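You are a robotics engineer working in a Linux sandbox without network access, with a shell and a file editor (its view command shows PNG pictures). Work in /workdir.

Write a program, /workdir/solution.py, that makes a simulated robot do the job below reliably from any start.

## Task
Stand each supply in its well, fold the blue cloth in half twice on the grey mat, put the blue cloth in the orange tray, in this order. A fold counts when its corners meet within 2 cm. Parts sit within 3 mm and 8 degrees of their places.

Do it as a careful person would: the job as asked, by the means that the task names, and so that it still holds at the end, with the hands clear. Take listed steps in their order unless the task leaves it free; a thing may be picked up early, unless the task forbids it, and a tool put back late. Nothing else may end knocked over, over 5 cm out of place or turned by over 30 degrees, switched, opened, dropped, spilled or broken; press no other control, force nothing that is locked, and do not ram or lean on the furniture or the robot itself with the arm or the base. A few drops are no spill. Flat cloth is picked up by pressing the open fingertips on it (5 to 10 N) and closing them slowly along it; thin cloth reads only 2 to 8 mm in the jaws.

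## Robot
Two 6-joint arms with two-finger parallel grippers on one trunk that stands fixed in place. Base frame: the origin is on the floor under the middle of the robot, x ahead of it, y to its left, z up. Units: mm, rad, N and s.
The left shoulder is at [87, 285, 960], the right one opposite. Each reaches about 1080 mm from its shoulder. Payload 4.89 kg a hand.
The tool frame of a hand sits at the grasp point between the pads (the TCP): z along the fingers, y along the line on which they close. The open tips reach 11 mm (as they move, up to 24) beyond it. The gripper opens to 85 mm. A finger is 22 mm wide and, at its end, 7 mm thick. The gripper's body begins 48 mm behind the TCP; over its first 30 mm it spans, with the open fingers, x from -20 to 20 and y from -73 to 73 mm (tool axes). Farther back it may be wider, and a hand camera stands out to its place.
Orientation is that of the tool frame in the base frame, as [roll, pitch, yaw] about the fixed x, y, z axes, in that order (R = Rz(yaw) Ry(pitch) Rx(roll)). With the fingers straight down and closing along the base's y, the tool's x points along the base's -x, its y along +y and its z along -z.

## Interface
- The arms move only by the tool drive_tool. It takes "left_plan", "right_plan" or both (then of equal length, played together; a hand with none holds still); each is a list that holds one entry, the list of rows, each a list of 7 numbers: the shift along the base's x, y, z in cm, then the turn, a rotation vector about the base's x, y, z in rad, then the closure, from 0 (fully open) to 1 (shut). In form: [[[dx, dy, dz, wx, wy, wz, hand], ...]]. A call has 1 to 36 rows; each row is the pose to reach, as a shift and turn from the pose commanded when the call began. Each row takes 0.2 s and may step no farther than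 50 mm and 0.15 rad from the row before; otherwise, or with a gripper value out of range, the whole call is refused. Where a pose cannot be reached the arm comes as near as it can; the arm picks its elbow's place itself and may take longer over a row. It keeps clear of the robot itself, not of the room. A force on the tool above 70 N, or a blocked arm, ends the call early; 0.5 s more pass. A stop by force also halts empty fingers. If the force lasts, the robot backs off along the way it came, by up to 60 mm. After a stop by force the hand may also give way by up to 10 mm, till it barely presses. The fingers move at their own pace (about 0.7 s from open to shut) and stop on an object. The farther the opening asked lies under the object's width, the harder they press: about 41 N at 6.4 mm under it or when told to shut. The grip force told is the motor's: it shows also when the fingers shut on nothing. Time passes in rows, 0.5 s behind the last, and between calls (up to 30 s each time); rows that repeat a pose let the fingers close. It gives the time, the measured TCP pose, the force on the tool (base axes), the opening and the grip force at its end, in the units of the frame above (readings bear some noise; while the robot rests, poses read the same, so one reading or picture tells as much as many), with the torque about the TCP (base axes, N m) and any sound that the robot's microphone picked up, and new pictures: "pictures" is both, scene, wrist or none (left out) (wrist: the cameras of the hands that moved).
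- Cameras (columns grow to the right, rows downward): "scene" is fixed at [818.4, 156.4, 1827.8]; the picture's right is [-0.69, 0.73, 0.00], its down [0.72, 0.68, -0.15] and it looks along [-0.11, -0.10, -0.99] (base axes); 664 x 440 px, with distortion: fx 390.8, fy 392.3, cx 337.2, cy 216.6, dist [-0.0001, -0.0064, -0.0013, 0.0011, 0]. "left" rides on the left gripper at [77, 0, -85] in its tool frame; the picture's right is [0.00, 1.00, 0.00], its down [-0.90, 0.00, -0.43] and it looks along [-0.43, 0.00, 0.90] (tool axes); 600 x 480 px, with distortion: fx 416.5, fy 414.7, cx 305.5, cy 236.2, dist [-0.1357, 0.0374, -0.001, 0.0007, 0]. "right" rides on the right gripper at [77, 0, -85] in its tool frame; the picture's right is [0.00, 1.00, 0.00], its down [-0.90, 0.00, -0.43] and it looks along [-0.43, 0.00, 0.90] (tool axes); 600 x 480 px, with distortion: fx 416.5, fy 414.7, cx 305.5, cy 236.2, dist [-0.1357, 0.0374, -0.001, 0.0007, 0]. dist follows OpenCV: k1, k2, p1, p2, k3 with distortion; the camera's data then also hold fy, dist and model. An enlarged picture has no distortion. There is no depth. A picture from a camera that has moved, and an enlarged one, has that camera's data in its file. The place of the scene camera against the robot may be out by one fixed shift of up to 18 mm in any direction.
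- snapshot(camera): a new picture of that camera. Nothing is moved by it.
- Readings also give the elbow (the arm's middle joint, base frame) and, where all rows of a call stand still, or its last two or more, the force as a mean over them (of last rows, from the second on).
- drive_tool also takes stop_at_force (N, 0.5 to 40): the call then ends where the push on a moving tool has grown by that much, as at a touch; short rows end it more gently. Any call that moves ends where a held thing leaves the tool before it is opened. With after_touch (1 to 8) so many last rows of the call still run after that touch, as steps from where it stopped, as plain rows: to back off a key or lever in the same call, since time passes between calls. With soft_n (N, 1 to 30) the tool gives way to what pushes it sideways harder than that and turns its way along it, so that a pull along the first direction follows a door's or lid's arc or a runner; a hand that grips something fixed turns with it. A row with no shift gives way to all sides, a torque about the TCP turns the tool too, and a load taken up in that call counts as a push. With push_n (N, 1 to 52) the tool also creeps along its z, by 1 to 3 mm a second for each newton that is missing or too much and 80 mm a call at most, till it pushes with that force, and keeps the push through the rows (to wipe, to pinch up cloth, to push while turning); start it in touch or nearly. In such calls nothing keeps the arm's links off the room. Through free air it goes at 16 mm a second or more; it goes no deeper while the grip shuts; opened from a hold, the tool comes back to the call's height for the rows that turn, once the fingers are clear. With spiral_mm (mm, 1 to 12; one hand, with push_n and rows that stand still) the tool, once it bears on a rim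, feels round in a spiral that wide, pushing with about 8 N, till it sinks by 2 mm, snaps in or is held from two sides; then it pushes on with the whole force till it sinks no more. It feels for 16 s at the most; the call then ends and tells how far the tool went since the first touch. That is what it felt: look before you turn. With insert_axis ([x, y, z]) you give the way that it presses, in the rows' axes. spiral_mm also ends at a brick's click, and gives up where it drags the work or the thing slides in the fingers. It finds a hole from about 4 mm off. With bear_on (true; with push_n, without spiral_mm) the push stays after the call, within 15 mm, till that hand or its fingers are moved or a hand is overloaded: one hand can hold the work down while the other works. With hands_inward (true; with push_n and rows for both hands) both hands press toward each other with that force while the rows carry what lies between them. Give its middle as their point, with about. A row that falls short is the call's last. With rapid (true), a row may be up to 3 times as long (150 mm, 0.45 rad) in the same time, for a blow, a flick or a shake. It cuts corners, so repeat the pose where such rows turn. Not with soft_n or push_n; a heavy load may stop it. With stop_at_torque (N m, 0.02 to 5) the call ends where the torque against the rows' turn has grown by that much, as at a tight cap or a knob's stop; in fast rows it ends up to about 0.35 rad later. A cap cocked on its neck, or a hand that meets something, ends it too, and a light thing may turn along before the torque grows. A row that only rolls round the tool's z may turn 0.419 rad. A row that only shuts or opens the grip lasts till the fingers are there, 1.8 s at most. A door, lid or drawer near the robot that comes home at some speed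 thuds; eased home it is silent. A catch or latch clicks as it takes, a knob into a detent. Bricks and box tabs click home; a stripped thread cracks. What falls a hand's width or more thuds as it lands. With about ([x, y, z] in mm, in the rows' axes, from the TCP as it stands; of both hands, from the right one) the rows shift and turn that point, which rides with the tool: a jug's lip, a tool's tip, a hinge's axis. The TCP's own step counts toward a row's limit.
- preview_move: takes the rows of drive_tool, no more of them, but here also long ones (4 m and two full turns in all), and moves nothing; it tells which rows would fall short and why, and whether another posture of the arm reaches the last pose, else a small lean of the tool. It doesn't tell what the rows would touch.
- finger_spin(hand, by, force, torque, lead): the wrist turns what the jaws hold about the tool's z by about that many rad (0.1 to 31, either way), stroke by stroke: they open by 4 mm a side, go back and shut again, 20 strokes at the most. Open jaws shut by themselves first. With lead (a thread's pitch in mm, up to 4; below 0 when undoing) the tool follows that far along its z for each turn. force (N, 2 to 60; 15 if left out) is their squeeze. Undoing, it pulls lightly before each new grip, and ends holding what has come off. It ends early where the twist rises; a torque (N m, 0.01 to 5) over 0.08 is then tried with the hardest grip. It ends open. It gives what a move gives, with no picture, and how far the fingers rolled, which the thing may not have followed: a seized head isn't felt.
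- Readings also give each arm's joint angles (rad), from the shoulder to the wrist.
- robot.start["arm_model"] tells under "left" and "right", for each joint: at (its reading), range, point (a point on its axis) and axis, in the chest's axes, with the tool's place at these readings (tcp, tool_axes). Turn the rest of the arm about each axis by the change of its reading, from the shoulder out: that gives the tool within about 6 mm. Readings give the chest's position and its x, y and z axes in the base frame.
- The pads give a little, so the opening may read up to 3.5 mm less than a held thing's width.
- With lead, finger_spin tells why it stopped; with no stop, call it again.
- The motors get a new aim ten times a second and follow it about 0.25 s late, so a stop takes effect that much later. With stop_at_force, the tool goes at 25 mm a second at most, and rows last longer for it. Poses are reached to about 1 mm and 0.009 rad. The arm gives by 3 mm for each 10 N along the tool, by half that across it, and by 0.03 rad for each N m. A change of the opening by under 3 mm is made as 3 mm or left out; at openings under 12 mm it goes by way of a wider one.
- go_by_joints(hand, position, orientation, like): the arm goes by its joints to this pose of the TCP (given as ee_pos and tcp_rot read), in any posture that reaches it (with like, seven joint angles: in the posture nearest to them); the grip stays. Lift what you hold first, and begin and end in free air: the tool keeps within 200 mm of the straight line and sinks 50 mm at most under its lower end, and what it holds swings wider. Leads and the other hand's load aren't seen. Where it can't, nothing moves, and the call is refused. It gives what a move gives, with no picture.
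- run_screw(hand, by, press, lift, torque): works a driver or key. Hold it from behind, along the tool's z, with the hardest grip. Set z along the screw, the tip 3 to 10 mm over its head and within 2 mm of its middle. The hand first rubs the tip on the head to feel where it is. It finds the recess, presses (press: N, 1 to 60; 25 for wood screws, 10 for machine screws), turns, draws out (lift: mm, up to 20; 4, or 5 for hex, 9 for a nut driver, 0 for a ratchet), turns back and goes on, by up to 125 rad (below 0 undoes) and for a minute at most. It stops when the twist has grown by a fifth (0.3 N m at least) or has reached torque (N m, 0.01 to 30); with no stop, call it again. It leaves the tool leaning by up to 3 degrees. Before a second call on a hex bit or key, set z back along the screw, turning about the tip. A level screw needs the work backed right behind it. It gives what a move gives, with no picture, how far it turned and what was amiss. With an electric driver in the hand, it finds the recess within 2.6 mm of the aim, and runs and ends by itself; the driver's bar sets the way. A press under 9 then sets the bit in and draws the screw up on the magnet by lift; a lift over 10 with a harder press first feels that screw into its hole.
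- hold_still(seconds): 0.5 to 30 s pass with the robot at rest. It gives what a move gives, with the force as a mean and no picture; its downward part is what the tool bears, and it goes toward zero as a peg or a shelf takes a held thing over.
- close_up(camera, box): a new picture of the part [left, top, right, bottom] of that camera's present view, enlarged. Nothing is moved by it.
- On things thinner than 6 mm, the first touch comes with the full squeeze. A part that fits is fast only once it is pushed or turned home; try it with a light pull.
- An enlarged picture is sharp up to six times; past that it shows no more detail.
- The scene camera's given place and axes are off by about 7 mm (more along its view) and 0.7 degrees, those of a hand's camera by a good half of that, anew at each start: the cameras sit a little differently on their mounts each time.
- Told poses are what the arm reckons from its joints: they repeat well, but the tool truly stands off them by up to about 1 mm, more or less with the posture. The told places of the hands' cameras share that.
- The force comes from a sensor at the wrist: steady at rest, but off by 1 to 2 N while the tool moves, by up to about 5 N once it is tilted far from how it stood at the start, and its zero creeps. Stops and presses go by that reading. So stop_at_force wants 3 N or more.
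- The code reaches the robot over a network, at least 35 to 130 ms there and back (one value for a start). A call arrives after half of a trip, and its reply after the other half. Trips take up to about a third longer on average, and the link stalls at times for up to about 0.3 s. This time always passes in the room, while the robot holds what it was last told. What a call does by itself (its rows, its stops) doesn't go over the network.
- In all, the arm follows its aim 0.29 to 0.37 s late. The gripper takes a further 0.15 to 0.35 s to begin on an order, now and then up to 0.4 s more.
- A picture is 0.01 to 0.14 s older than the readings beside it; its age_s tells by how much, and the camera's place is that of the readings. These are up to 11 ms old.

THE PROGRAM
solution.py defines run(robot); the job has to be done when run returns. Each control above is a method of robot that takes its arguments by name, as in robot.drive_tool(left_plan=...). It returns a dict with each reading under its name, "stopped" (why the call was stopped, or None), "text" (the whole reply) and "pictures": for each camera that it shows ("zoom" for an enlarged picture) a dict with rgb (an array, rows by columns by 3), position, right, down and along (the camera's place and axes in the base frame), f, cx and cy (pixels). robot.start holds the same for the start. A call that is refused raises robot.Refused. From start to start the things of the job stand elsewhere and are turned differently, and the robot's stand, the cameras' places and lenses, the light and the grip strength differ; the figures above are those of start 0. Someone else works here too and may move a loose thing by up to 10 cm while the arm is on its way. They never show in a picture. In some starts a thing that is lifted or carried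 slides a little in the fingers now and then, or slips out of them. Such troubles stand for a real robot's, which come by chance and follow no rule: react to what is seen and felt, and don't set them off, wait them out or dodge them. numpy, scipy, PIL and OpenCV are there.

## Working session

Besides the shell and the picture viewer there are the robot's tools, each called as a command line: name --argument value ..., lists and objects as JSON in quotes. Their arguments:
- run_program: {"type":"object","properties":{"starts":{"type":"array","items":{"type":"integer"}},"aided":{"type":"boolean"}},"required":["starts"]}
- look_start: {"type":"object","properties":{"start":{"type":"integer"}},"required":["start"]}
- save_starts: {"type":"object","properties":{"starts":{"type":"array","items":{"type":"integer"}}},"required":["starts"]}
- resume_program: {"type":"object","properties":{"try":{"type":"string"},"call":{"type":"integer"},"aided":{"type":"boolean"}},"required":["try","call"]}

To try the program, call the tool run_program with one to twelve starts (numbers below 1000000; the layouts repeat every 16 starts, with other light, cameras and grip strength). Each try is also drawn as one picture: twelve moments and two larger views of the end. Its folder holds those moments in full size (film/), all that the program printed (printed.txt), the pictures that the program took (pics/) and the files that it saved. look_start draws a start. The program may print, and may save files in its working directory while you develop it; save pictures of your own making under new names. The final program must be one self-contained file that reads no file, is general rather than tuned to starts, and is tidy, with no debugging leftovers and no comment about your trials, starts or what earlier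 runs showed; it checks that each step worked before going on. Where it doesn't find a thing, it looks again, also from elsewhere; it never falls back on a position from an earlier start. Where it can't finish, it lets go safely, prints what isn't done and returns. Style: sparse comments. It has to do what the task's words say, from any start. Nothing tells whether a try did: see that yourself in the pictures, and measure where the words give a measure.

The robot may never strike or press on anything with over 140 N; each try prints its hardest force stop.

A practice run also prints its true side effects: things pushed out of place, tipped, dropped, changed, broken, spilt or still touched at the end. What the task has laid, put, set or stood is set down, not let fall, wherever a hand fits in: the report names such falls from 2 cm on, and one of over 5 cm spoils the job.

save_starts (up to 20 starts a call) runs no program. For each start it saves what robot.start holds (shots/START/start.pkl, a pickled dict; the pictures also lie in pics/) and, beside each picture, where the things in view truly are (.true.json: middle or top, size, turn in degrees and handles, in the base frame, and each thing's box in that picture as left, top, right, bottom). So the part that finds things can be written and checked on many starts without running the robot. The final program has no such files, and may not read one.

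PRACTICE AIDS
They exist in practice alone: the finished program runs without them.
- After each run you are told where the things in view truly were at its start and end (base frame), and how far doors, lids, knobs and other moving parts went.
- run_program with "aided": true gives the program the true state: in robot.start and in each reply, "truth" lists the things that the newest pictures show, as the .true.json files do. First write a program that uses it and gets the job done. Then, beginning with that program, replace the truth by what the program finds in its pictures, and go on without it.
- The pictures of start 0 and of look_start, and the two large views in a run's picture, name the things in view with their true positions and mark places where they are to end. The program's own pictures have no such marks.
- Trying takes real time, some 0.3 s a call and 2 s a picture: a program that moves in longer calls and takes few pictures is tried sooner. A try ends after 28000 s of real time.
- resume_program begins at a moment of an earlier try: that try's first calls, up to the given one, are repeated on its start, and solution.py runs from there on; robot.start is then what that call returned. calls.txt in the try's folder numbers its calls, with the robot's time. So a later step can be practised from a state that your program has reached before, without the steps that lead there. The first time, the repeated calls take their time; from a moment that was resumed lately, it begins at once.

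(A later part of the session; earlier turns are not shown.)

```bash
cd /workdir && cat src/d_see.py src/dbg.py src/exp.py src/exp_sup.py src/logwrap.py build.sh sl.sh sm.sh
```

```text
# ---------------------------------------------------------------- seeing the cloth

SIDE = 250.0
TRAY_SIDE = 200.0
TRAY_HEIGHT = 20.0
Corner = namedtuple("Corner", "point inward quality")
Shape = namedtuple("Shape", "centre angle sides fill outline")


def blueness(view, white):
    shares = balanced(cv2.GaussianBlur(view.rgb.astype(np.float32), (0, 0), 0.8) + 4, white)
    return shares[..., 2] - shares[..., 0]


def cloth_outline(view, white, near, z):
    """The cloth's silhouette in pixels, or None."""
    blue = blueness(view, white)
    lead = blue - np.maximum(0.48 * ndimage.maximum_filter(blue, 5), 0.05)
    mask = np.uint8(cv2.resize(lead, None, fx=3, fy=3, interpolation=cv2.INTER_CUBIC) > 0)
    mask = cv2.morphologyEx(mask, cv2.MORPH_CLOSE, cv2.getStructuringElement(cv2.MORPH_ELLIPSE, (15, 15)))
    for contour in sorted(cv2.findContours(mask, cv2.RETR_EXTERNAL, cv2.CHAIN_APPROX_NONE)[0],
                          key=cv2.contourArea, reverse=True)[:4]:
        pixels = (contour[:, 0] - 1) / 3
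        outline = view.on_level(pixels, z)
        if area(outline) > 2500 and norm(outline.mean(0) - near) < 300:
            return pixels
    return None


def area(outline):
    return abs(cv2.contourArea(outline.astype(np.float32)))


def evenly(outline):
    """The outline anticlockwise, with a point each millimetre."""
    outline = ndimage.gaussian_filter1d(outline, 2.0, axis=0, mode="wrap")
    if cv2.contourArea(outline.astype(np.float32), True) < 0:
        outline = outline[::-1]
    closed = np.vstack([outline, outline[:1]])
    way = np.r_[0, np.cumsum(np.linalg.norm(np.diff(closed, axis=0), axis=1))]
    return np.stack([np.interp(np.arange(0, way[-1]), way, column) for column in closed.T], -1)


def cross(a, b):
    return a[..., 0] * b[..., 1] - a[..., 1] * b[..., 0]


def tips(outline):
    """Pointed places of an even outline: apex, the two edges' directions and bluntness."""
    ahead, behind = np.roll(outline, -7, 0) - outline, outline - np.roll(outline, 7, 0)
    bend = np.arctan2(cross(behind, ahead), (ahead * behind).sum(1))
    found = []
    for i in np.flatnonzero((bend > 0.55) & (bend == ndimage.maximum_filter1d(bend, 13, mode="wrap"))):
        lines = []
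        for sign in (1, -1):
            points = outline[(i + sign * np.arange(3, 19)) % len(outline)]
            _, spread, axes = np.linalg.svd(points - points.mean(0))
            lines.append((points.mean(0), axes[0] * np.sign(axes[0] @ (points[-1] - points[0])), spread[1] / 4))
        (p, u, crooked_u), (q, v, crooked_v) = lines
        if cross(u, v) > 0.25:
            apex = p + u * cross(q - p, v) / cross(u, v)
            blunt = np.linalg.norm(outline - apex, axis=1).min() * norm(u - v)
            found.append((apex, u, v, blunt + 3 * (crooked_u + crooked_v)))
    return found


def beyond(points, centre, halves):
    """How far the points lie outside a parallelogram (negative inside); halves lead to the middles of its sides."""
    normals = np.linalg.inv(halves)
    return ((abs((points - centre) @ normals) - 1) / np.linalg.norm(normals, axis=0)).max(-1)


def fit_sheet(shape, side=None):
    """Middle and halves of the parallelogram that most of the outline runs along, with equal sides if given."""
    def halves(x):
        return np.array([half if side is None else unit(half) * side / 2 for half in x[2:].reshape(2, 2)])

    axes = np.array([along(shape.angle), across(along(shape.angle))])
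    shifts = [np.zeros(2)] if side is None else [(side - shape.sides) / 2 * s for s in product((-1, 1), repeat=2)]
    fits = [optimize.least_squares(lambda x: beyond(shape.outline[::3], x[:2], halves(x)),
                                   np.r_[shape.centre + shift @ axes, (axes * shape.sides[:, None] / 2).ravel()],
                                   loss="cauchy", f_scale=2.5) for shift in shifts]
    x = min(fits, key=lambda fit: fit.cost).x
    return x[:2], halves(x)


def meeting(rays):
    """The point nearest to the rays, each an origin and a direction."""
    flats = [np.eye(len(way)) - np.outer(unit(way), unit(way)) for _, way in rays]
    return np.linalg.lstsq(sum(flats), sum(flat @ origin for flat, (origin, _) in zip(flats, rays)), rcond=None)[0]


def quadrangle(shape):
    """Where the corners of a nearly flat sheet belong, going by the edges that lead to each."""
    centre, halves = fit_sheet(shape)
    shares = (shape.outline - centre) @ np.linalg.inv(halves)
    corners = []
    for signs in np.array([(1, 1), (-1, 1), (-1, -1), (1, -1)]):
        edges = []
        for out, on in permutations((shares * signs).T):
            points = shape.outline[(on > 0.1 * out) & (on < 0.75 * out)].astype(np.float32)
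            edges.append(cv2.fitLine(points, cv2.DIST_HUBER, 0, 0.01, 0.01).reshape(2, 2)[::-1])
        corners.append(meeting(edges))
    return np.array(corners)


class Sight:
    """The cloth as several cameras see it at one time."""

    def __init__(self, views, whites, near, z):
        self.z = z
        seen = [(view, cloth_outline(view, whites[view.camera], near, z)) for view in views]
        self.views = [view for view, pixels in seen if pixels is not None]
        self.outlines = [evenly(view.on_level(pixels, z)) for view, pixels in seen if pixels is not None]

    def shape(self):
        """The rectangle around what all cameras take for cloth."""
        grid = Grid(self.outlines[0].mean(0), 260, 1.0)
        votes = []
        for view, outline in zip(self.views, self.outlines):
            inside = cv2.fillPoly(np.zeros(grid.points.shape[:2], np.uint8), [np.int32(grid.cell(outline).round())], 1)
            votes.append(np.where(view.shows(at(grid.points, self.z)), 4 * inside.astype(int) - 3, 0))
        mask = (sum(votes) > 0).astype(np.uint8)
        contour = max(cv2.findContours(mask, cv2.RETR_EXTERNAL, cv2.CHAIN_APPROX_NONE)[0], key=len)
        outline = evenly(grid.place(contour[:, 0]))
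        centre, sides, degrees = cv2.minAreaRect(outline.astype(np.float32))
        angle = np.radians(degrees + 90 * (sides[1] > sides[0]))
        return Shape(np.array(centre), angle, np.sort(sides)[::-1], area(outline) / np.prod(sides), outline)

    def corners(self, shape):
        """Corners of the silhouette on which at least two cameras agree, best first."""
        marks = [(view, *tip) for view, outline in zip(self.views, self.outlines) for tip in tips(outline)
                 if view.shows(at(tip[0], self.z), 12)]
        found = []
        for group in (*combinations(marks, 3), *combinations(marks, 2)):
            if len({mark[0] for mark in group}) < len(group):
                continue
            rays = [(view.pos, at(apex, self.z) - view.pos) for view, apex, *_ in group]
            point = meeting(rays)
            height = point[2] - self.z
            if not -9 < height < 45 or max(norm(np.cross(point - o, unit(way))) for o, way in rays) > 2 * len(group):
                continue
            inward = unit(sum(unit(u + v) * unit(way)[2] ** 8 for (_, _, u, v, _), (_, way) in zip(group, rays)))
            quality = sum(np.exp(-((np.arccos(u @ v) - 1.62) / 0.5) ** 2) / (1 + (blunt / 5) ** 2)
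                          for _, _, u, v, blunt in group)
            fan = [point[:2] + r * turned(inward, a) for r, a in product((12, 22, 32), np.linspace(-0.5, 0.5, 5))]
            flat = np.mean([cv2.pointPolygonTest(shape.outline.astype(np.float32), p, False) > 0 for p in fan])
            found.append(Corner(point, inward, quality * (0.3 + 0.7 * flat ** 2) / (1 + (max(height, 0) / 40) ** 2)))
        kept = []
        for corner in sorted(found, key=lambda corner: -corner.quality):
            if all(norm(corner.point - other.point) > 15 for other in kept):
                kept.append(corner)
        return kept


def orange(view, bench, grid):
    shares = balanced(view.sample(at(grid.points, bench.table + TRAY_HEIGHT)), bench.white[view.camera])
    return (shares[..., 0] > 0.47) & (shares[..., 1] > shares[..., 2] + 0.04)


def find_tray(view, bench):
    """Middle and direction of the tray, or None."""
    grid = Grid(bench.middle, 600, 2.0, bench.angle)
    for blob in blobs(orange(view, bench, grid), 2000):
        centre, sides, degrees = cv2.minAreaRect(grid.points[blob].astype(np.float32))
        note("tray", centre, sides, degrees)
        if abs(np.subtract(sides, TRAY_SIDE)).max() < 14:
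            return np.array(centre), np.radians(degrees)
    return None

import time, pickle, os
T0 = time.time()
np.set_printoptions(precision=3, suppress=True, linewidth=200)
def note(*a):
    print(f"[{time.time()-T0:.0f}]", *[np.round(x,2) if isinstance(x,float) else x for x in a], flush=True)
def tthing(state, name):
    for t in state.get('truth') or []:
        if t['name'] == name: return t
def tcloth(state): return tthing(state,'blue cloth')
def rep(b, tag, hands=HANDS):
    s = b.state
    t = None if NOCLOTH else tcloth(s)
    extra = [l for l in s['text'].split('\n') if not any(l.startswith(k) for k in ('clock','left_','right_','chest','left joints','right joints'))]
    f=lambda v,n=0: ' '.join(f'{x:.{n}f}' for x in v)
    print(f"[{time.time()-T0:.0f}|{s.get('clock')}] {tag}:", *[f"{h[0].upper()}({f(b.pose(h)[:3],1)};{f(b.pose(h)[3:],2)}) F({f(s[h+'_ft_force'],1)}) w{s[h+'_gripper_width']}" for h in hands], *[e[:28] if 'as much' in e else e[:200] for e in extra], ('|'.join(f(c) for c in t['own_corners']), t['lies_open'], t['top_z']) if t and 'own_corners' in t else t or '', flush=True)
def fix_start(robot):
    if 'arm_model' not in robot.start:
        robot.start['arm_model'] = pickle.load(open('/workdir/shots/0/start.pkl','rb'))['arm_model']
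def layout():
    return int(os.getcwd().split('start')[-1].split('_')[0]) % 16
NKEEP=[0]
def keep(tag, obj):
    NKEEP[0]+=1
    pickle.dump(tuple(tuple(o) if isinstance(o,tuple) else o for o in obj), open(f'k{NKEEP[0]:03d}_{tag}.pkl','wb'))
def vdump(b, views): return [(v.picture, v.camera, b.error[v.camera]) for v in views]
QUICK=False;NOCLOTH=False
def peek(be, cams=('scene',)):
    for c in cams:
        if c=='scene': be.body.enlarge(be.scene, be.square(be.middle, 200, be.z))
        else: be.body.look(c)
def tr(b):
    t=tcloth(b.robot.snapshot(camera='scene')) if b.robot.start.get('truth') else None
    if t: note('TRUE', '|'.join(' '.join(f'{x:.0f}' for x in c) for c in t['own_corners']), t['lies_open'], t['top_z'])
def save_bench(be):
    d={k:v for k,v in be.__dict__.items() if k not in('body','plan','scene','watch','views')}
    pickle.dump((d, vdump(be.body,be.watch), be.body.error), open('bench.pkl','wb'))
def load_bench(b, path):
    d,w,e=pickle.load(open(path,'rb'))
    be=Bench.__new__(Bench); be.__dict__.update(d); be.body=b; b.error.update(e); be.plan=Planner(b,be.table); be.plan.front=np.r_[along(be.angle), be.middle @ along(be.angle) - 215]
    be.watch=[View(*x) for x in w]; be.scene=be.watch[0]; return be
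def get_bench(b):
    import glob
    if b.robot.start['clock']>1:
        n=os.getcwd().split('start')[-1].split('_')[0]
        return load_bench(b, sorted(glob.glob(f'/workdir/runs/*_start{n}/bench.pkl'))[-1])
    be=Bench(b); be.calibrate(); save_bench(be); return be
def variant():
    q=open('/workdir/variants.txt').read().strip().split('\n')
    open('/workdir/variants.txt','w').write('\n'.join(q[1:] or q))
    note('VARIANT',q[0]); return eval('dict('+q[0]+')')
def gaps(b):
    c=np.array(tcloth(b.robot.snapshot(camera='scene'))['own_corners']); note('GAPS', *[f'{i}{j}:{norm(c[i]-c[j]):.0f}' for i,j in combinations(range(4),2)])
def seen(c, views, sight, near):
    b=c.body; t=tcloth(b.robot.snapshot(camera='scene')) if b.robot.start.get('truth') else None
    keep("look", (vdump(b, views), c.bench.white, near, c.z, t, c.open_side))
    sh=sight.shape()
    note(f'SEEN k{NKEEP[0]}', sh.centre.round(), sh.sides.round(), round(area(sh.outline)/62500,2), tfmt(t))
def tfmt(t):
    if not t: return ''
    c=np.array(t['own_corners'])
    return '|'.join(' '.join(f'{x:.0f}' for x in k) for k in c)+f" open {t['lies_open']} gaps "+' '.join(f'{norm(c[i]-c[j]):.0f}' for i,j in ((0,1),(2,3),(0,3),(1,2),(0,2),(1,3)))
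def rel(c, tag, d):
    t=tcloth(c.body.robot.snapshot(camera='scene'))
    if t:
        k=np.array(t['own_corners']); d=unit(d); q=(k[:,:2]-k[:,:2].mean(0))@np.array([d,across(d)]).T
        note('REL',tag,'|'.join(f'{a:.0f} {b:.0f} {z-743:.0f}' for (a,b),z in zip(q,k[:,2])), tfmt(t).split('open')[1])
LEAD1=0.;LEAD2=2.
MAXT=5;MAXS=3;TWICE=False
def tsup(b,sp):
    for t in (b.robot.snapshot(camera='scene').get('truth') if b.robot.start.get('truth') else []):
        if sp.name in t['name']: note('TRUE',sp.name,t['centre'],t['yaw'],'tilt',t.get('tilt'))
def inspect(c,near,tag):
    be=c.bench;b=c.body
    be.plan.park(); vs=[b.enlarge(be.scene,be.square(near,110,be.z))]
    S=Sight(vs,be.white,near,c.z+4); sh=S.shape(); m,hv=fit_sheet(sh); K=m+np.sign(hv@c.open_side)@hv
    for sl,sw,h in product((.8,.65,.5),(0,.4,-.4,.8,-.8,1.2,-1.2),HANDS[::-1]):
        pose=be.plan.camera_pose(h,at(K,c.z),heading(-c.open_side)+sw,sl,220,0.1)
        if pose[2]>790 and be.plan.clear(h,pose) is not None and be.plan.approach({h:pose},85):
            b.grip([h],85); v=b.look(h); vs.append(b.enlarge(v,be.square(K,45,c.z))); break
    keep(tag,(vdump(b,vs),be.white,near,c.z,tcloth(b.robot.snapshot(camera='scene')),c.open_side))
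    return sh

FUMBLE=0; FUMBLED=set()
def fumble(S,sp,route):
    if sp in FUMBLED or len(FUMBLED)>=FUMBLE: return None
    FUMBLED.add(sp); b=S.body; h=S.hand
    rng=np.random.default_rng(int(os.getcwd().split('start')[-1].split('_')[0])*7+len(FUMBLED))
    part=rng.uniform(0.1,0.7); p=route[0]+(route[1]-route[0])*part
    p[4:]+=rng.choice([-1,1])*0.5*along(p[3]+(np.pi/2 if sp.half_length and b.width(h)<30 else 0))
    b.move(h,route[0],p,speed=90); b.grip([h],70,70,70); b.move(h,raised(b.aim[h],50)); b.grip([h],0); note('FUMBLE',sp.name,p)
    return 'dropped'

QUICK=True
MAXT=10
BLIND=True
def run(robot):
    b = Body(robot)
    be = get_bench(b)
    be.plan.things=np.array([[*be.middle+turned([30,y],be.angle),790,45] for y in (230,280,330,380,430)])
    c = Cloth(be); k=layout()
    q=c.spread()
    if not c.fold(q): return
    sh=c.look().shape(); rel(c,'F1',be.forward)
    if sh.sides[1]>150: return
    c.flatten(quadrangle(sh),c.z); rel(c,'P1',be.forward)
    if not c.fold(quadrangle(sh)): return
    sh=c.look().shape(); rel(c,'F2',be.forward)
    c.flatten(quadrangle(sh),c.z+3); rel(c,'P2',be.forward)
    tray=c.stow(quadrangle(sh)); be.plan.park(); rel(c,'TRAY',c.open_side)
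    sh=inspect(c,tray,'tray')
    c.flatten(quadrangle(sh),c.z+5); rel(c,'P3',c.open_side); be.plan.park()

NOCLOTH=True;FUMBLE=5;MAXS=13
def run(robot):
    b = Body(robot)
    be = get_bench(b)
    Supplies(be).stand_all()

_run = run
def run(robot):
    import sys, traceback
    keep = sys.stdout
    sys.stdout = open('log.txt', 'w', buffering=1)
    fix_start(robot)
    try:
        _run(robot)
    except Exception:
        traceback.print_exc(file=sys.stdout); traceback.print_exc(file=keep)
    finally:
        sys.stdout = keep
#!/bin/bash
cd /workdir/src && cat "$@" > ../solution.py && python3 -m py_compile ../solution.py && date
#!/bin/bash
# sl.sh run_start from count
grep -v "\] spot \|\] mat\|table edge\|TRIM\|close \|felt" runs/$1/log.txt | sed "s/Spot(point=array//; s/np.float64//g; s/\(\.[0-9][0-9]\)[0-9]*/\1/g; s/array//g; s/  */ /g" | cut -c1-140 | tail -n +${2:-1} | head -${3:-30}
#!/bin/bash
# summary of a run number
cd /workdir; for r in $(ls -d runs/$1_start* | sort -V); do echo "== $r"; grep -E "VAR|REL|MOVE|STOPPED|TROUBLE|slid|SEEN|Error|Failure|extra|tugged|COMB" $r/log.txt | sed -E 's/^\[[0-9|.]+\] //; s/array//g' | awk '{ if ($1=="MOVE") {printf "%s ", ($3=="(250.0,"?"S":($3=="(320.0,"?"T":"D"))} else if ($1=="STOPPED:") {printf "! "} else if ($1=="extra") {printf "e%d ",$2} else if ($1=="slid:") {printf "slide "} else if ($1=="tugged:") {printf "TUG "} else if ($1=="QUAD"||$1=="blunt") {gsub(/\. /," "); printf "%s ",$0} else if ($1=="SEEN") {match($0,/open [0-9.]+/); printf "(%s) ", substr($0,RSTART+5,RLENGTH-5)} else if ($1=="TRAVEL") {printf "TT "} else print substr($0,1,120) }'; echo; done
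```

```bash
cd /workdir && sed -n 1,290p src/e_cloth.py
```

```text
# ---------------------------------------------------------------- handling the cloth

# Fingertips on the cloth: the point between them, the heading they close along, the heading that is to lie
# along the line of the hands, the stroke that leads to the point, and where a leaning hand goes in further.
Hold = namedtuple("Hold", "point axis way stroke deeper", defaults=(None, np.zeros(2), np.zeros(2)))

# The cloth ends as a rectangle of width and length that begins margin before the line of the hands.
# It is drawn over the mat by drag; with a span, the hands are first parted about that far, till it is taut.
Job = namedtuple("Job", "width length margin drag span")
SPREAD = Job(SIDE, SIDE, 20.0, 30.0, 190.0)
TRIANGLE = Job(320.0, 177.0, 0.0, 30.0, 285.0)
DRAW_OUT = Job(130.0, 310.0, 15.0, 0.0, None)
Course = namedtuple("Course", "steps frames")
CORNER_INSET = 24.0
PINCH_OPENING = 48.0
PRESS_OPENING = 70.0
PAT_OPENING = 12.0
FLAT_OPENING = 75.0
FLAT_PITCHES = (0.15, 0.3, 0.45, 0.6)
SIDE_OVERHANG = 16.0
TIP_OVERHANG = 30.0
EDGE_GAP = 3.0
FOLD_INSET = 20.0
FOLD_OVER = 0.0


def corner_hold(point, inward, inset, turn=np.pi / 2):
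    """A hold across a corner; turn is the angle from the line of the hands to the corner's inward direction."""
    return Hold(point[:2] + inset * unit(inward), heading(inward) + np.pi / 2, heading(inward) - turn,
                deeper=unit(inward))


def flat_pose(point, way, pitch, splay, flip):
    """Jaws around a sheet that leaves them toward way, pitch below level; splay turns the fingers in its plane."""
    ahead, side = at(np.cos(pitch) * along(way), -np.sin(pitch)), at(across(along(way)), 0)
    y, z = flip * np.cross(ahead, side), np.cos(splay) * ahead + np.sin(splay) * side
    return pose_of(point - PAD_HALF_WIDTH * abs(np.sin(splay)) * ahead, np.c_[np.cross(y, z), y, z])


class FromAbove:
    """What the fingertips do on top of the cloth: pinch it up and lay it out, tug it, slide it."""

    def __init__(self, bench):
        self.bench, self.body, self.plan = bench, bench.body, bench.plan
        self.z = bench.z + 2

    def grasps(self, holds):
        """Ways for the hands to take the holds, as cost and poses in the holds' order, cheapest first."""
        found = []
        for order, flips in product(permutations(HANDS, len(holds)), product((1, -1), repeat=len(holds))):
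            wishes = {}
            for hand, hold, flip in zip(order, holds, flips):
                pose = self.body.arm[hand].unwound(make_pose(at(hold.point, self.z), hold.axis + flip * np.pi / 2))
                wishes[hand] = Wish(pose[:3], pose[3], level=True, hold=hold)
            cost, frame = self.plan.frame(wishes)
            if frame:
                found.append((cost, {h: frame[h] for h in order}))
        return sorted(found, key=lambda grasp: grasp[0])

    def places(self, job):
        """Cost, middle and direction of the spots on the mat where the cloth can lie."""
        found = []
        for turn, x, y in product(np.arange(8) * np.pi / 4, (-75, -45, -15, 20), (-35, 0, 35)):
            half = np.max([abs(turned([job.length / 2, sign * job.width / 2], turn)) for sign in (1, -1)], 0)
            centre, angle = self.bench.middle + turned([x, y], self.bench.angle), self.bench.angle + turn
            hem = [[*centre + turned([job.length / 2 + job.drag, side], angle), self.z + 40, 25]
                   for side in np.linspace(-0.5, 0.5, 7) * job.width]
            if (abs(np.array([x + 18, y])) + half < MAT_HALF + [12, 0]).all() and gap(np.array(hem), self.plan.things) > 0:
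                found.append(((abs(x + 15) + abs(y)) / 400 + 0.02 * abs(wrap(turn)), centre, angle))
        return sorted(found, key=lambda place: place[0])

    def sweep(self, holds, grasp, job, centre, angle):
        """Wishes that lift the holds, bring them over the spot and lay the cloth down behind them."""
        points = np.array([pose[:2] for pose in grasp.values()])
        middle, chord = points.mean(0), points[-1] - points[0]
        first = heading(chord) if len(holds) == 2 else holds[0].way
        turn = wrap(angle - np.pi / 2 - first)
        hang = job.length - 0.6 * job.margin
        line = centre - along(angle) * (job.length / 2 - job.margin)
        top = line + along(angle) * (hang + job.drag)

        def step(centre, part, apart, height, level=False):
            return {h: Wish(at(centre + sign * apart / 2 * along(first + part * turn), pose[2] + height),
                            pose[3] + part * (turn - wrap(hold.way - first)),
                            (pose[4:] @ along(pose[3]), 0.0), level)
                    for (h, pose), hold, sign in zip(grasp.items(), holds, (-1, 1))}

        close = np.clip(norm(chord) - 30, 95, job.span - 60) if job.span else norm(chord)
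        span = job.span or close
        return [step(middle, 0, (close + norm(chord)) / 2, 50), step(middle, 0, close, hang),
                step((middle + top) / 2, 0.5, close, hang + 25), step(top, 1, close, hang + 25),
                step(top, 1, span, hang + 25), step(top, 1, span, hang - 12 - 0.1 * job.drag),
                step((top + line) / 2, 1, span, hang * 0.42), step(line, 1, span, 7, True)]

    def course(self, holds, job):
        """The cheapest course from the holds to a spot on the mat."""
        least, best = np.inf, None
        grasps = self.grasps(holds)
        for (cost, centre, angle), (more, grasp) in product(self.places(job), grasps):
            steps = self.sweep(holds, grasp, job, centre, angle)
            limit = 2 * (least - cost - more)
            if limit > 0 and self.plan.frames(steps[-1:], None, limit)[1]:
                total, frames = self.plan.frames(steps, grasp, limit)
                if frames:
                    least, best = cost + more + total / 2 - 0.05, Course(steps, [grasp] + frames)
        note("plan", job[:2], least, *([(h, p.round(2)) for h, p in f.items()] for f in (best.frames if best else [])[::8]))
        return best

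    def hover(self, frame, opening):
        """Brings the hands over the frame."""
        return any(self.plan.approach({h: raised(pose, height) for h, pose in frame.items()}, opening) for height in (70, 40))

    def touch(self, frame, opening):
        """Sets the open fingertips on the cloth."""
        if not self.hover(frame, opening):
            return False
        self.body.follow({h: raised(pose, 3 - tip_retreat(opening)) for h, pose in frame.items()}, speed=90)
        return True

    def rise(self, hands):
        self.body.follow({h: raised(self.body.aim[h], 70) for h in hands}, speed=110)

    def held(self, hands):
        return all(self.body.width(h) > 0.8 for h in hands)

    def pinch(self, hands):
        """Presses the fingertips down and closes them slowly along the cloth."""
        body = self.body
        body.grip(hands, *[PINCH_OPENING] * 5, *np.arange(PINCH_OPENING, -1, -4), 0, push_n=8)
        rep(body, "pinch", hands)
        body.follow({h: raised(body.aim[h], 14) for h in hands}, speed=40, opening=0)
        rep(body, "lifted", hands)
        return self.held(hands)

    def stretch(self, course):
        """Parts the hands till the cloth is taut; gives the frames that lay it down at that span."""
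        body, frame = self.body, course.frames[5]
        first, second = frame.values()
        ways = {h: sign * unit(second[:3] - first[:3]) for h, sign in zip(frame, (-1, 1))}
        wide = {h: shifted(frame[h], 20 * ways[h]) for h in frame}
        body.follow(frame, *[wide] * self.plan.passable(frame, wide), speed=12, stop_at_force=3.5)
        rep(body, "taut", frame)
        extra = np.mean([(body.aim[h] - frame[h])[:3] @ ways[h] for h in frame]) - 3
        note("extra", extra)
        for level in (True, False):
            steps = [{h: wish._replace(point=wish.point + extra * ways[h], level=level and wish.level)
                      for h, wish in step.items()} for step in course.steps[5:]]
            frames = self.plan.frames(steps, {h: body.aim[h] for h in frame})[1]
            if frames:
                return frames
        note("NOREPLAN")
        return [{h: shifted(pose, np.clip(extra, -4, 0) * ways[h]) for h, pose in f.items()} for f in course.frames[6:]]

    def lay_out(self, course, job):
        body, frames = self.body, course.frames
        hands = list(frames[0])
        if not self.touch(frames[0], PINCH_OPENING):
            return
        if self.pinch(hands):
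            if body.follow(*frames[1:5], speed=110, dwell=3):
                rep(body, "STOPPED", hands)
                self.plan.travel(frames[4])
            rep(body, "up", hands)
            frames = self.stretch(course) if job.span and self.held(hands) else frames[5:]
            if body.follow(*frames, speed=90, dwell=1):
                rep(body, "STOPPED", hands)
                body.follow(frames[-1], speed=90)
            rep(body, "down", hands)
        body.grip(hands, 15, 30, 45, 60)
        self.rise(hands)

    def tug(self, ends, amount):
        """Presses on two points and draws them apart."""
        body, way = self.body, unit(ends[1] - ends[0])
        holds = [Hold(end + sign * amount / 2 * way, heading(way) + np.pi / 2, stroke=sign * amount / 2 * way)
                 for end, sign in zip(ends, (-1, 1))]
        for _, frame in self.grasps(holds)[:2]:
            strokes = {h: hold.stroke for h, hold in zip(frame, holds)}
            if self.touch({h: shifted(frame[h], -strokes[h]) for h in frame}, 30):
                body.grip(frame, *[30] * 4, push_n=4)
                body.follow({h: shifted(body.aim[h], strokes[h]) for h in frame}, speed=10, push_n=4, stop_at_force=6)
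                rep(body, "tugged", frame)
                eased = {h: shifted(body.aim[h], at(-unit(strokes[h]), 2)) for h in frame}
                body.follow(eased, {h: raised(eased[h], 70) for h in frame}, speed=110)
                return True
        return False

    def slide(self, holds, *stations):
        """Presses on the holds and takes their middle through stations of place and turn."""
        body, centre = self.body, np.mean([hold.point for hold in holds], 0)
        rows = np.array([[*centre, 0.0]] + [[*place, turn] for place, turn in stations])
        rows = np.vstack([np.linspace(a, b, 3 + int(abs(b[2] - a[2]) / 0.2))[1:] for a, b in zip(rows, rows[1:])])
        least, best = np.inf, None
        for cost, grasp in self.grasps(holds):
            steps = [{h: Wish(at(row[:2] + turned(hold.point - centre, row[2]), self.z), pose[3] + row[2], level=True, hold=hold)
                      for (h, pose), hold in zip(grasp.items(), holds)} for row in rows]
            more, frames = self.plan.frames(steps, grasp, least - cost)
            if frames:
                least, best = cost + more, [grasp] + frames
        note("shove", least, len(holds), stations)
        if best is None or not self.touch(best[0], PRESS_OPENING):
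            return False
        body.grip(best[0], *[PRESS_OPENING] * 5, push_n=4)
        sunk = {h: body.aim[h][2] - pose[2] for h, pose in best[0].items()}
        body.follow(*({h: raised(frame[h], sunk[h]) for h in sunk} for frame in best[1:]), speed=50, dwell=1, push_n=4)
        rep(body, "slid", sunk)
        self.rise(sunk)
        return True

    def pat(self, tip, inward, z):
        """Presses down the layers at a corner, coming over them from the inside."""
        body, inward = self.body, unit(inward)
        for axis in heading(inward) + np.array([0.5, 0.25, 0.75]) * np.pi:
            for _, frame in self.grasps([Hold(tip + 12 * inward, axis, stroke=-25 * inward)]):
                (hand, pose), = frame.items()
                pose = raised(pose, z - self.z)
                if self.hover({hand: shifted(pose, 25 * inward)}, PAT_OPENING):
                    body.move(hand, shifted(pose, at(25 * inward, 30)), raised(pose, 12), speed=70)
                    body.grip([hand], *[PAT_OPENING] * 8, push_n=8)
                    rep(body, "pat", [hand])
                    return self.rise([hand])


class FromTheEdge:
    """Takes what overhangs the table's edge between the flat fingers, which holds every layer in its place.

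    A path is a cost and rows of point, way and pitch.
    """

    def __init__(self, bench):
        self.bench, self.body, self.plan = bench, bench.body, bench.plan
        self.z = bench.z + 2

    def before_edge(self, point, way):
        return point - way * (self.bench.inland(point) + EDGE_GAP) / (way @ self.bench.forward)

    def fold_paths(self, near, far, pull):
        """Paths that draw the cloth nearer by pull and bring its overhanging point near onto the point far."""
        way = unit(far - near)
        start = self.before_edge(far, way)
        chord = far + near - 2 * start + FOLD_OVER * way
        arc = [at(start, self.z)] + [at(start - pull * self.bench.forward + part * chord, self.z + height) for part, height
                                     in ((0, 3 + pull / 4), (0.03, 28), (0.22, 72), (0.5, 85), (0.8, 62), (1, 16))]
        paths = []
        for first, last in product(FLAT_PITCHES, (2.2, 1.9, 1.6, 1.3, 1.0, 0.75)):
            pitches = np.minimum([first, first + pull / 150, first + 0.15 + pull / 150, 1.1, 1.65, 2.0, last], last)
            paths.append((first + (2.2 - last) / 2, [(point, heading(way), pitch) for point, pitch in zip(arc, pitches)]))
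        return paths

    def carry_paths(self, tip, inward, tray, tray_angle):
        """Paths that lift the folded cloth by its overhanging tip and lay it along a diagonal of the tray."""
        start, way = self.before_edge(tip, inward), heading(inward)
        hang = SIDE / np.sqrt(2) - norm(start - tip)
        paths = []
        for first, last, quarter in product(FLAT_PITCHES, (0.9, 1.2), range(4)):
            turn = wrap(tray_angle + (quarter + 0.5) * np.pi / 2 - way)
            end = tray - along(way + turn) * (hang - SIDE / np.sqrt(8))
            top = end + along(way + turn) * (hang + 5)
            if abs(turn) < 1.7:
                rows = [(start, 0, 0, first), (start + 5 * inward, 40, 0, first), (start + 70 * inward, hang + 45, 0, last),
                        (top, hang + 45, turn, last), (top, hang - 5, turn, last),
                        ((top + end) / 2, 0.6 * hang, turn, last), (end, 16, turn, last)]
                paths.append((first + last / 2 + abs(turn) / 5,
                              [(at(point, self.z + height), way + more, pitch) for point, height, more, pitch in rows]))
        return paths

    def ways(self, hand, paths):
        """Yields cost and poses of the paths that the hand can follow, with its way in and out, cheapest first."""
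        options = product(paths, np.arange(-5, 6) * 0.22, (1, -1))
        for (cost, rows), splay, flip in sorted(options, key=lambda option: option[0][0] + option[1] ** 2):
            poses = np.array([flat_pose(*row, splay, flip) for row in rows])
            poses[0] = self.body.arm[hand].unwound(poses[0])
            poses[:, 3] = np.unwrap(poses[:, 3])
            away, closing = unit((poses[-1] - poses[-2])[:2]), tool_frame(poses[-1])[1][:, 1]
            opened = shifted(poses[-1], 9 * at(closing[:2] * np.sign(closing[:2] @ away), abs(closing[2])))
            poses = [shifted(poses[0], -40 * along(rows[0][1])), *poses,
                     opened, shifted(opened, at(16 * away, 6)), shifted(opened, at(16 * away, 60))]
            if all(self.plan.clear(hand, pose) is not None for pose in poses[:1] + poses[:0:-1]):
                yield cost + splay ** 2, poses

    def course(self, *path_lists):
        """Cost and frames of the best way to follow one path from each list."""
        drawn = {h: self.plan.drawn_back(h) for h in HANDS}
        found = []
        for hands in combinations(HANDS, len(path_lists)):
            lists = [[(cost, poses, [self.body.arm[h].balls(pose) for pose in poses[1:-3:2]])
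                      for cost, poses in islice(self.ways(h, paths), 5 ** len(hands))] for h, paths in zip(hands, path_lists)]
            for costs, poses, balls in (zip(*ways) for ways in product(*lists)):
```

```bash
cd /workdir && sed -n 290,510p src/e_cloth.py
```

```text
            for costs, poses, balls in (zip(*ways) for ways in product(*lists)):
                room = min(map(gap, *balls)) if len(hands) == 2 else np.inf
                if room > 8:
                    found.append((sum(costs) + max(40 - room, 0) / 25, [dict(zip(hands, row)) for row in zip(*poses)]))
        for cost, frames in sorted(found, key=lambda way: way[0])[:40]:
            if all(self.plan.passable({**drawn, **a}, {**drawn, **b}, 6.0) for a, b in zip(frames[:1] + frames, frames)):
                return cost, frames
        return np.inf, None

    def run(self, frames):
        """Tells whether the cloth was held all the way."""
        body, hands = self.body, list(frames[0])
        if not self.plan.approach(frames[0], FLAT_OPENING):
            return False
        if not body.follow(frames[1], speed=60):
            rep(body, "at edge", hands)
            body.grip(hands, 60, 45, 30, 18, 8, 0, 0)
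        rep(body, "flat pinch", hands)
        if not all(0.5 < body.width(h) < 15 for h in hands) and not BLIND:
            body.grip(hands, 20, 40, FLAT_OPENING)
            body.follow(frames[0], speed=60)
            return False
        stopped = body.follow(*frames[2:-3], speed=70, dwell=1)
        rep(body, "laid", hands)
        if stopped:
            body.follow(frames[-4], speed=70, dwell=1)
        body.grip(hands, 14, 14)
        rep(body, "let go", hands)
        body.follow(frames[-3], speed=15, opening=32)
        body.follow(*frames[-2:], speed=70)
        return not stopped


class Cloth:
    """Spreads the cloth, folds it twice and puts it in the tray."""

    def __init__(self, bench):
        self.bench, self.body, self.plan = bench, bench.body, bench.plan
        self.above, self.edge = FromAbove(bench), FromTheEdge(bench)
        self.z = self.above.z
        self.open_side = np.zeros(2)

    def look(self, near=None):
        bench = self.bench
        bench.stand_back()
        near = bench.middle - 25 * bench.forward if near is None else near
        views = [self.body.enlarge(view, bench.square(near, 210, self.z)) for view in bench.watch]
        sight = Sight(views, bench.white, near, self.z)
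        if not sight.views:
            raise Failure("the cloth was not found")
        seen(self, views, sight, near)
        return sight

    def moves(self, sight, shape):
        """Ways to open the cloth further, as promise, holds and job."""
        corners = [corner for corner in sight.corners(shape)[:5] if corner.quality > 0.12]
        note("corners", *[(c.point.round(), round(heading(c.inward), 2), round(c.quality, 2)) for c in corners])
        far = shape.outline[np.linalg.norm(shape.outline - shape.centre, axis=1).argmax()]
        found = [(0.05, [corner_hold(far, shape.centre - far, 34)], DRAW_OUT)]
        found += [(0.1 * c.quality, [corner_hold(c.point, c.inward, 34)], DRAW_OUT) for c in corners]
        for a, b in permutations(corners, 2):
            start, end = (np.linalg.norm(shape.outline - c.point[:2], axis=1).argmin() for c in (a, b))
            way, chord = (end - start) % len(shape.outline), (b.point - a.point)[:2]
            if 100 < norm(chord) < SIDE + 14 and way < 380:
                job, turns, promise = SPREAD, (np.pi / 4, 3 * np.pi / 4), 1 / (1 + ((way - 240) / 80) ** 2)
            elif norm(chord) > SIDE + 25:
                job, turns, promise = TRIANGLE, (0.0, np.pi), 0.15 * (area(shape.outline) < 0.45 * SIDE ** 2)
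            else:
                continue
            holds = [corner_hold(c.point, c.inward, CORNER_INSET, turn) for c, turn in zip((a, b), turns)]
            found.append((promise * a.quality * b.quality, holds, job))
        return found

    def bring_in_reach(self, middle, holds, job):
        """Slides the cloth to where the hands can take the holds."""
        for inland, aside, turn in product((150, 110), (0, 60, -60), (0, 0.6, -0.6)):
            goal = self.bench.place(inland, aside)
            moved = [Hold(goal + turned(h.point - middle, turn), h.axis + turn, h.way + turn) for h in holds]
            if min(self.bench.inland(h.point) for h in moved) > 35 and self.above.course(moved, job):
                return self.above.slide([Hold(middle, heading(holds[0].point - holds[-1].point))], (goal, turn))
        return False

    def open_further(self, sight, shape, tries):
        moves = [(promise * np.exp(min(0.1 * tries, 0.7) * self.plan.random.normal()), holds, job)
                 for promise, holds, job in self.moves(sight, shape)]
        for promise, holds, job in sorted(moves, key=lambda move: -move[0]):
            course = self.above.course(holds, job)
            if course:
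                note("MOVE", promise, job[:2], [h.point.round() for h in holds])
                return self.above.lay_out(course, job)
            if self.bring_in_reach(shape.outline.mean(0), holds, job):
                return
        raise Failure("the cloth lies out of reach")

    def square_up(self, corners, slack):
        """Draws out the side or diagonal that falls short the most; False if none does."""
        sides = np.linalg.norm(corners - np.roll(corners, -1, 0), axis=1)
        diagonals = np.linalg.norm(corners[:2] - corners[2:], axis=1)
        needs = [(SIDE + 1 - side, i, (i + 1) % 4) for i, side in enumerate(sides)]
        needs += [(max(diagonals.mean(), (SIDE + 1) * np.sqrt(2)) - length, i, i + 2) for i, length in enumerate(diagonals)]
        inner = corners + 0.2 * (corners.mean(0) - corners)
        note("QUAD", sides.round(), diagonals.round())
        return any(need > 4 + slack and self.above.tug(inner[[i, j]], need + 3) for need, i, j in sorted(needs, reverse=True))

    def comb(self, middle, spot):
        """Lets a tucked spot hang over the table's edge, where it falls open, and draws the cloth back."""
        turn = wrap(heading(self.bench.forward) - heading(middle - spot))
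        home, out = self.bench.place(185, 0), self.bench.place(50, 0)
        note("COMB")
        return self.above.slide([Hold(middle, heading(middle - spot) + np.pi / 2)], (home, turn), (out, turn), (home, turn))

    def spread(self):
        tugs = combs = 0
        for tries in range(MAXT):
            sight = self.look()
            shape = sight.shape()
            if area(shape.outline) > 0.76 * SIDE ** 2:
                corners = quadrangle(shape)
                blunt = cdist(corners, shape.outline).min(1)
                note("blunt", blunt.round(), area(shape.outline) / SIDE ** 2)
                if blunt.max() > 14 and combs < 2 and self.comb(corners.mean(0), corners[blunt.argmax()]):
                    combs += 1
                    continue
                if tugs < 5 and self.square_up(corners, tugs / 2):
                    tugs += 1
                    continue
                if area(shape.outline) > 0.97 * SIDE ** 2 and blunt.max() < 14:
                    return corners
            self.open_further(sight, shape, tries)
            tugs = combs = 0
        raise Failure("the cloth could not be spread")

    def fold_course(self, corners, open_side):
        """The corners run anticlockwise from the near left one. If need be, a strip is led by its open side alone."""
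        inset = FOLD_INSET * unit(corners[1] - corners[0])
        both = [corners[[0, 3]] + inset, corners[[1, 2]] - inset]
        alone = [corners[[1, 2]] - 2 * inset] if inset @ open_side > 0 else [corners[[0, 3]] + 2 * inset]
        for sides, pull in product([both] + [alone] * int(open_side.any()), (0, 35, 66)):
            cost, frames = self.edge.course(*(self.edge.fold_paths(near, far, pull) for near, far in sides))
            if frames:
                return cost + pull / 50 + 3 * (sides is alone), frames
        return np.inf, None

    def at_edge(self, corners, aside):
        """The turn and the new corners that let the first side overhang the table's edge."""
        points = corners - corners.mean(0)
        turn = wrap(self.bench.angle - np.pi / 2 - heading(points[1] - points[0]))
        points = np.array([turned(point, turn) for point in points])
        return turn, points + self.bench.place(-points[0] @ self.bench.forward - SIDE_OVERHANG, aside)

    def shove(self, corners, goal, turn):
        """Slides the flat cloth's middle to the goal; an open sheet with both hands if they can."""
        middle, sides = corners.mean(0), [corners[1] - corners[0], corners[2] - corners[1]]
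        options = [[Hold(middle + sign * 0.35 * side, heading(side) + np.pi / 2) for sign in (1, -1)]
                   for side in sides if area(corners) > 0.75 * SIDE ** 2]
        return any(self.above.slide(holds, (goal, turn)) for holds in options + [[Hold(middle, heading(sides[1]))]])

    def fold(self, corners):
        """Slides one end over the table's edge and lays it on the other end."""
        bench = self.bench
        found, costs = [], {}
        for first, aside in product(range(4), (0, -55, 55, -110, 110)):
            points = np.roll(corners, first, 0)
            turn, goal = self.at_edge(points, aside)
            if norm(points[2] - points[1]) > 0.9 * SIDE and abs(aside) + norm(points[1] - points[0]) / 2 < MAT_HALF[1] + 5:
                if aside not in costs:
                    costs[aside] = self.fold_course(goal, turned(self.open_side, turn))[0]
                found.append((costs[aside] + abs(turn) / 3 + norm((goal - points).mean(0)) / 400, points, aside))
        cost, corners, aside = min(found, key=lambda way: way[0])
        note("costs", costs)
        for tries in range(4):
            turn, goal = self.at_edge(corners, aside)
            if tries and abs(bench.inland(corners[:2]) + SIDE_OVERHANG).max() < 2.5 + tries:
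                break
            if not self.shove(corners, goal.mean(0), turn):
                return False
            self.open_side = turned(self.open_side, turn)
            rel(self, "edge", bench.forward)
            corners = quadrangle(self.look().shape())
            corners = corners[cdist(goal, corners).argmin(1)]
            note("seen overhang", -bench.inland(corners[:2]))
            for near, far in ((0, 3), (1, 2)):
                corners[near] = corners[far] + unit(corners[near] - corners[far]) * norm(goal[near] - goal[far])
            note("overhang", -bench.inland(corners[:2]), corners.round().ravel())
        cost, frames = self.fold_course(corners, self.open_side)
        note("foldplan", cost)
        self.open_side = unit(self.open_side + bench.forward)
        return frames is not None and self.edge.run(frames)

    def flatten(self, corners, z):
        middle = corners.mean(0)
        for corner in corners:
            if (corner - middle) @ self.open_side > 45:
                self.above.pat(corner, middle - corner, z)

    def stow(self, corners):
        bench, middle = self.bench, corners.mean(0)
        self.plan.park()
        tray = find_tray(self.body.look("scene"), bench)
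        inward = middle - corners[(corners @ self.open_side).argmax()]
        found = []
        for swing, aside in product((0, -0.25, 0.25), (0, -45, 45, -90, 90)):
            way = turned(bench.forward, swing)
            tip = bench.place(0, aside) - TIP_OVERHANG * way
            goal, turn = tip + norm(inward) * way, wrap(heading(way) - heading(inward))
            cost = self.edge.course(self.edge.carry_paths(tip, way, *tray))[0]
            found.append((cost + abs(turn) / 6 + abs(swing) / 2 + norm(goal - middle) / 400, goal, turn, tip, way))
        for cost, goal, turn, tip, way in sorted(found, key=lambda way: way[0]):
            if cost < np.inf and self.above.slide([Hold(middle, heading(inward) + np.pi / 2)], (goal, turn)):
                break
        else:
            return False
        rel(self, "edge", bench.forward)
        self.look()
        cost, frames = self.edge.course(self.edge.carry_paths(tip, way, *tray))
        note("carryplan", cost, tip)
        self.open_side = unit(next(iter(frames[-1].values()))[:2] - tray[0])
        self.edge.run(frames)
        return tray[0]
```

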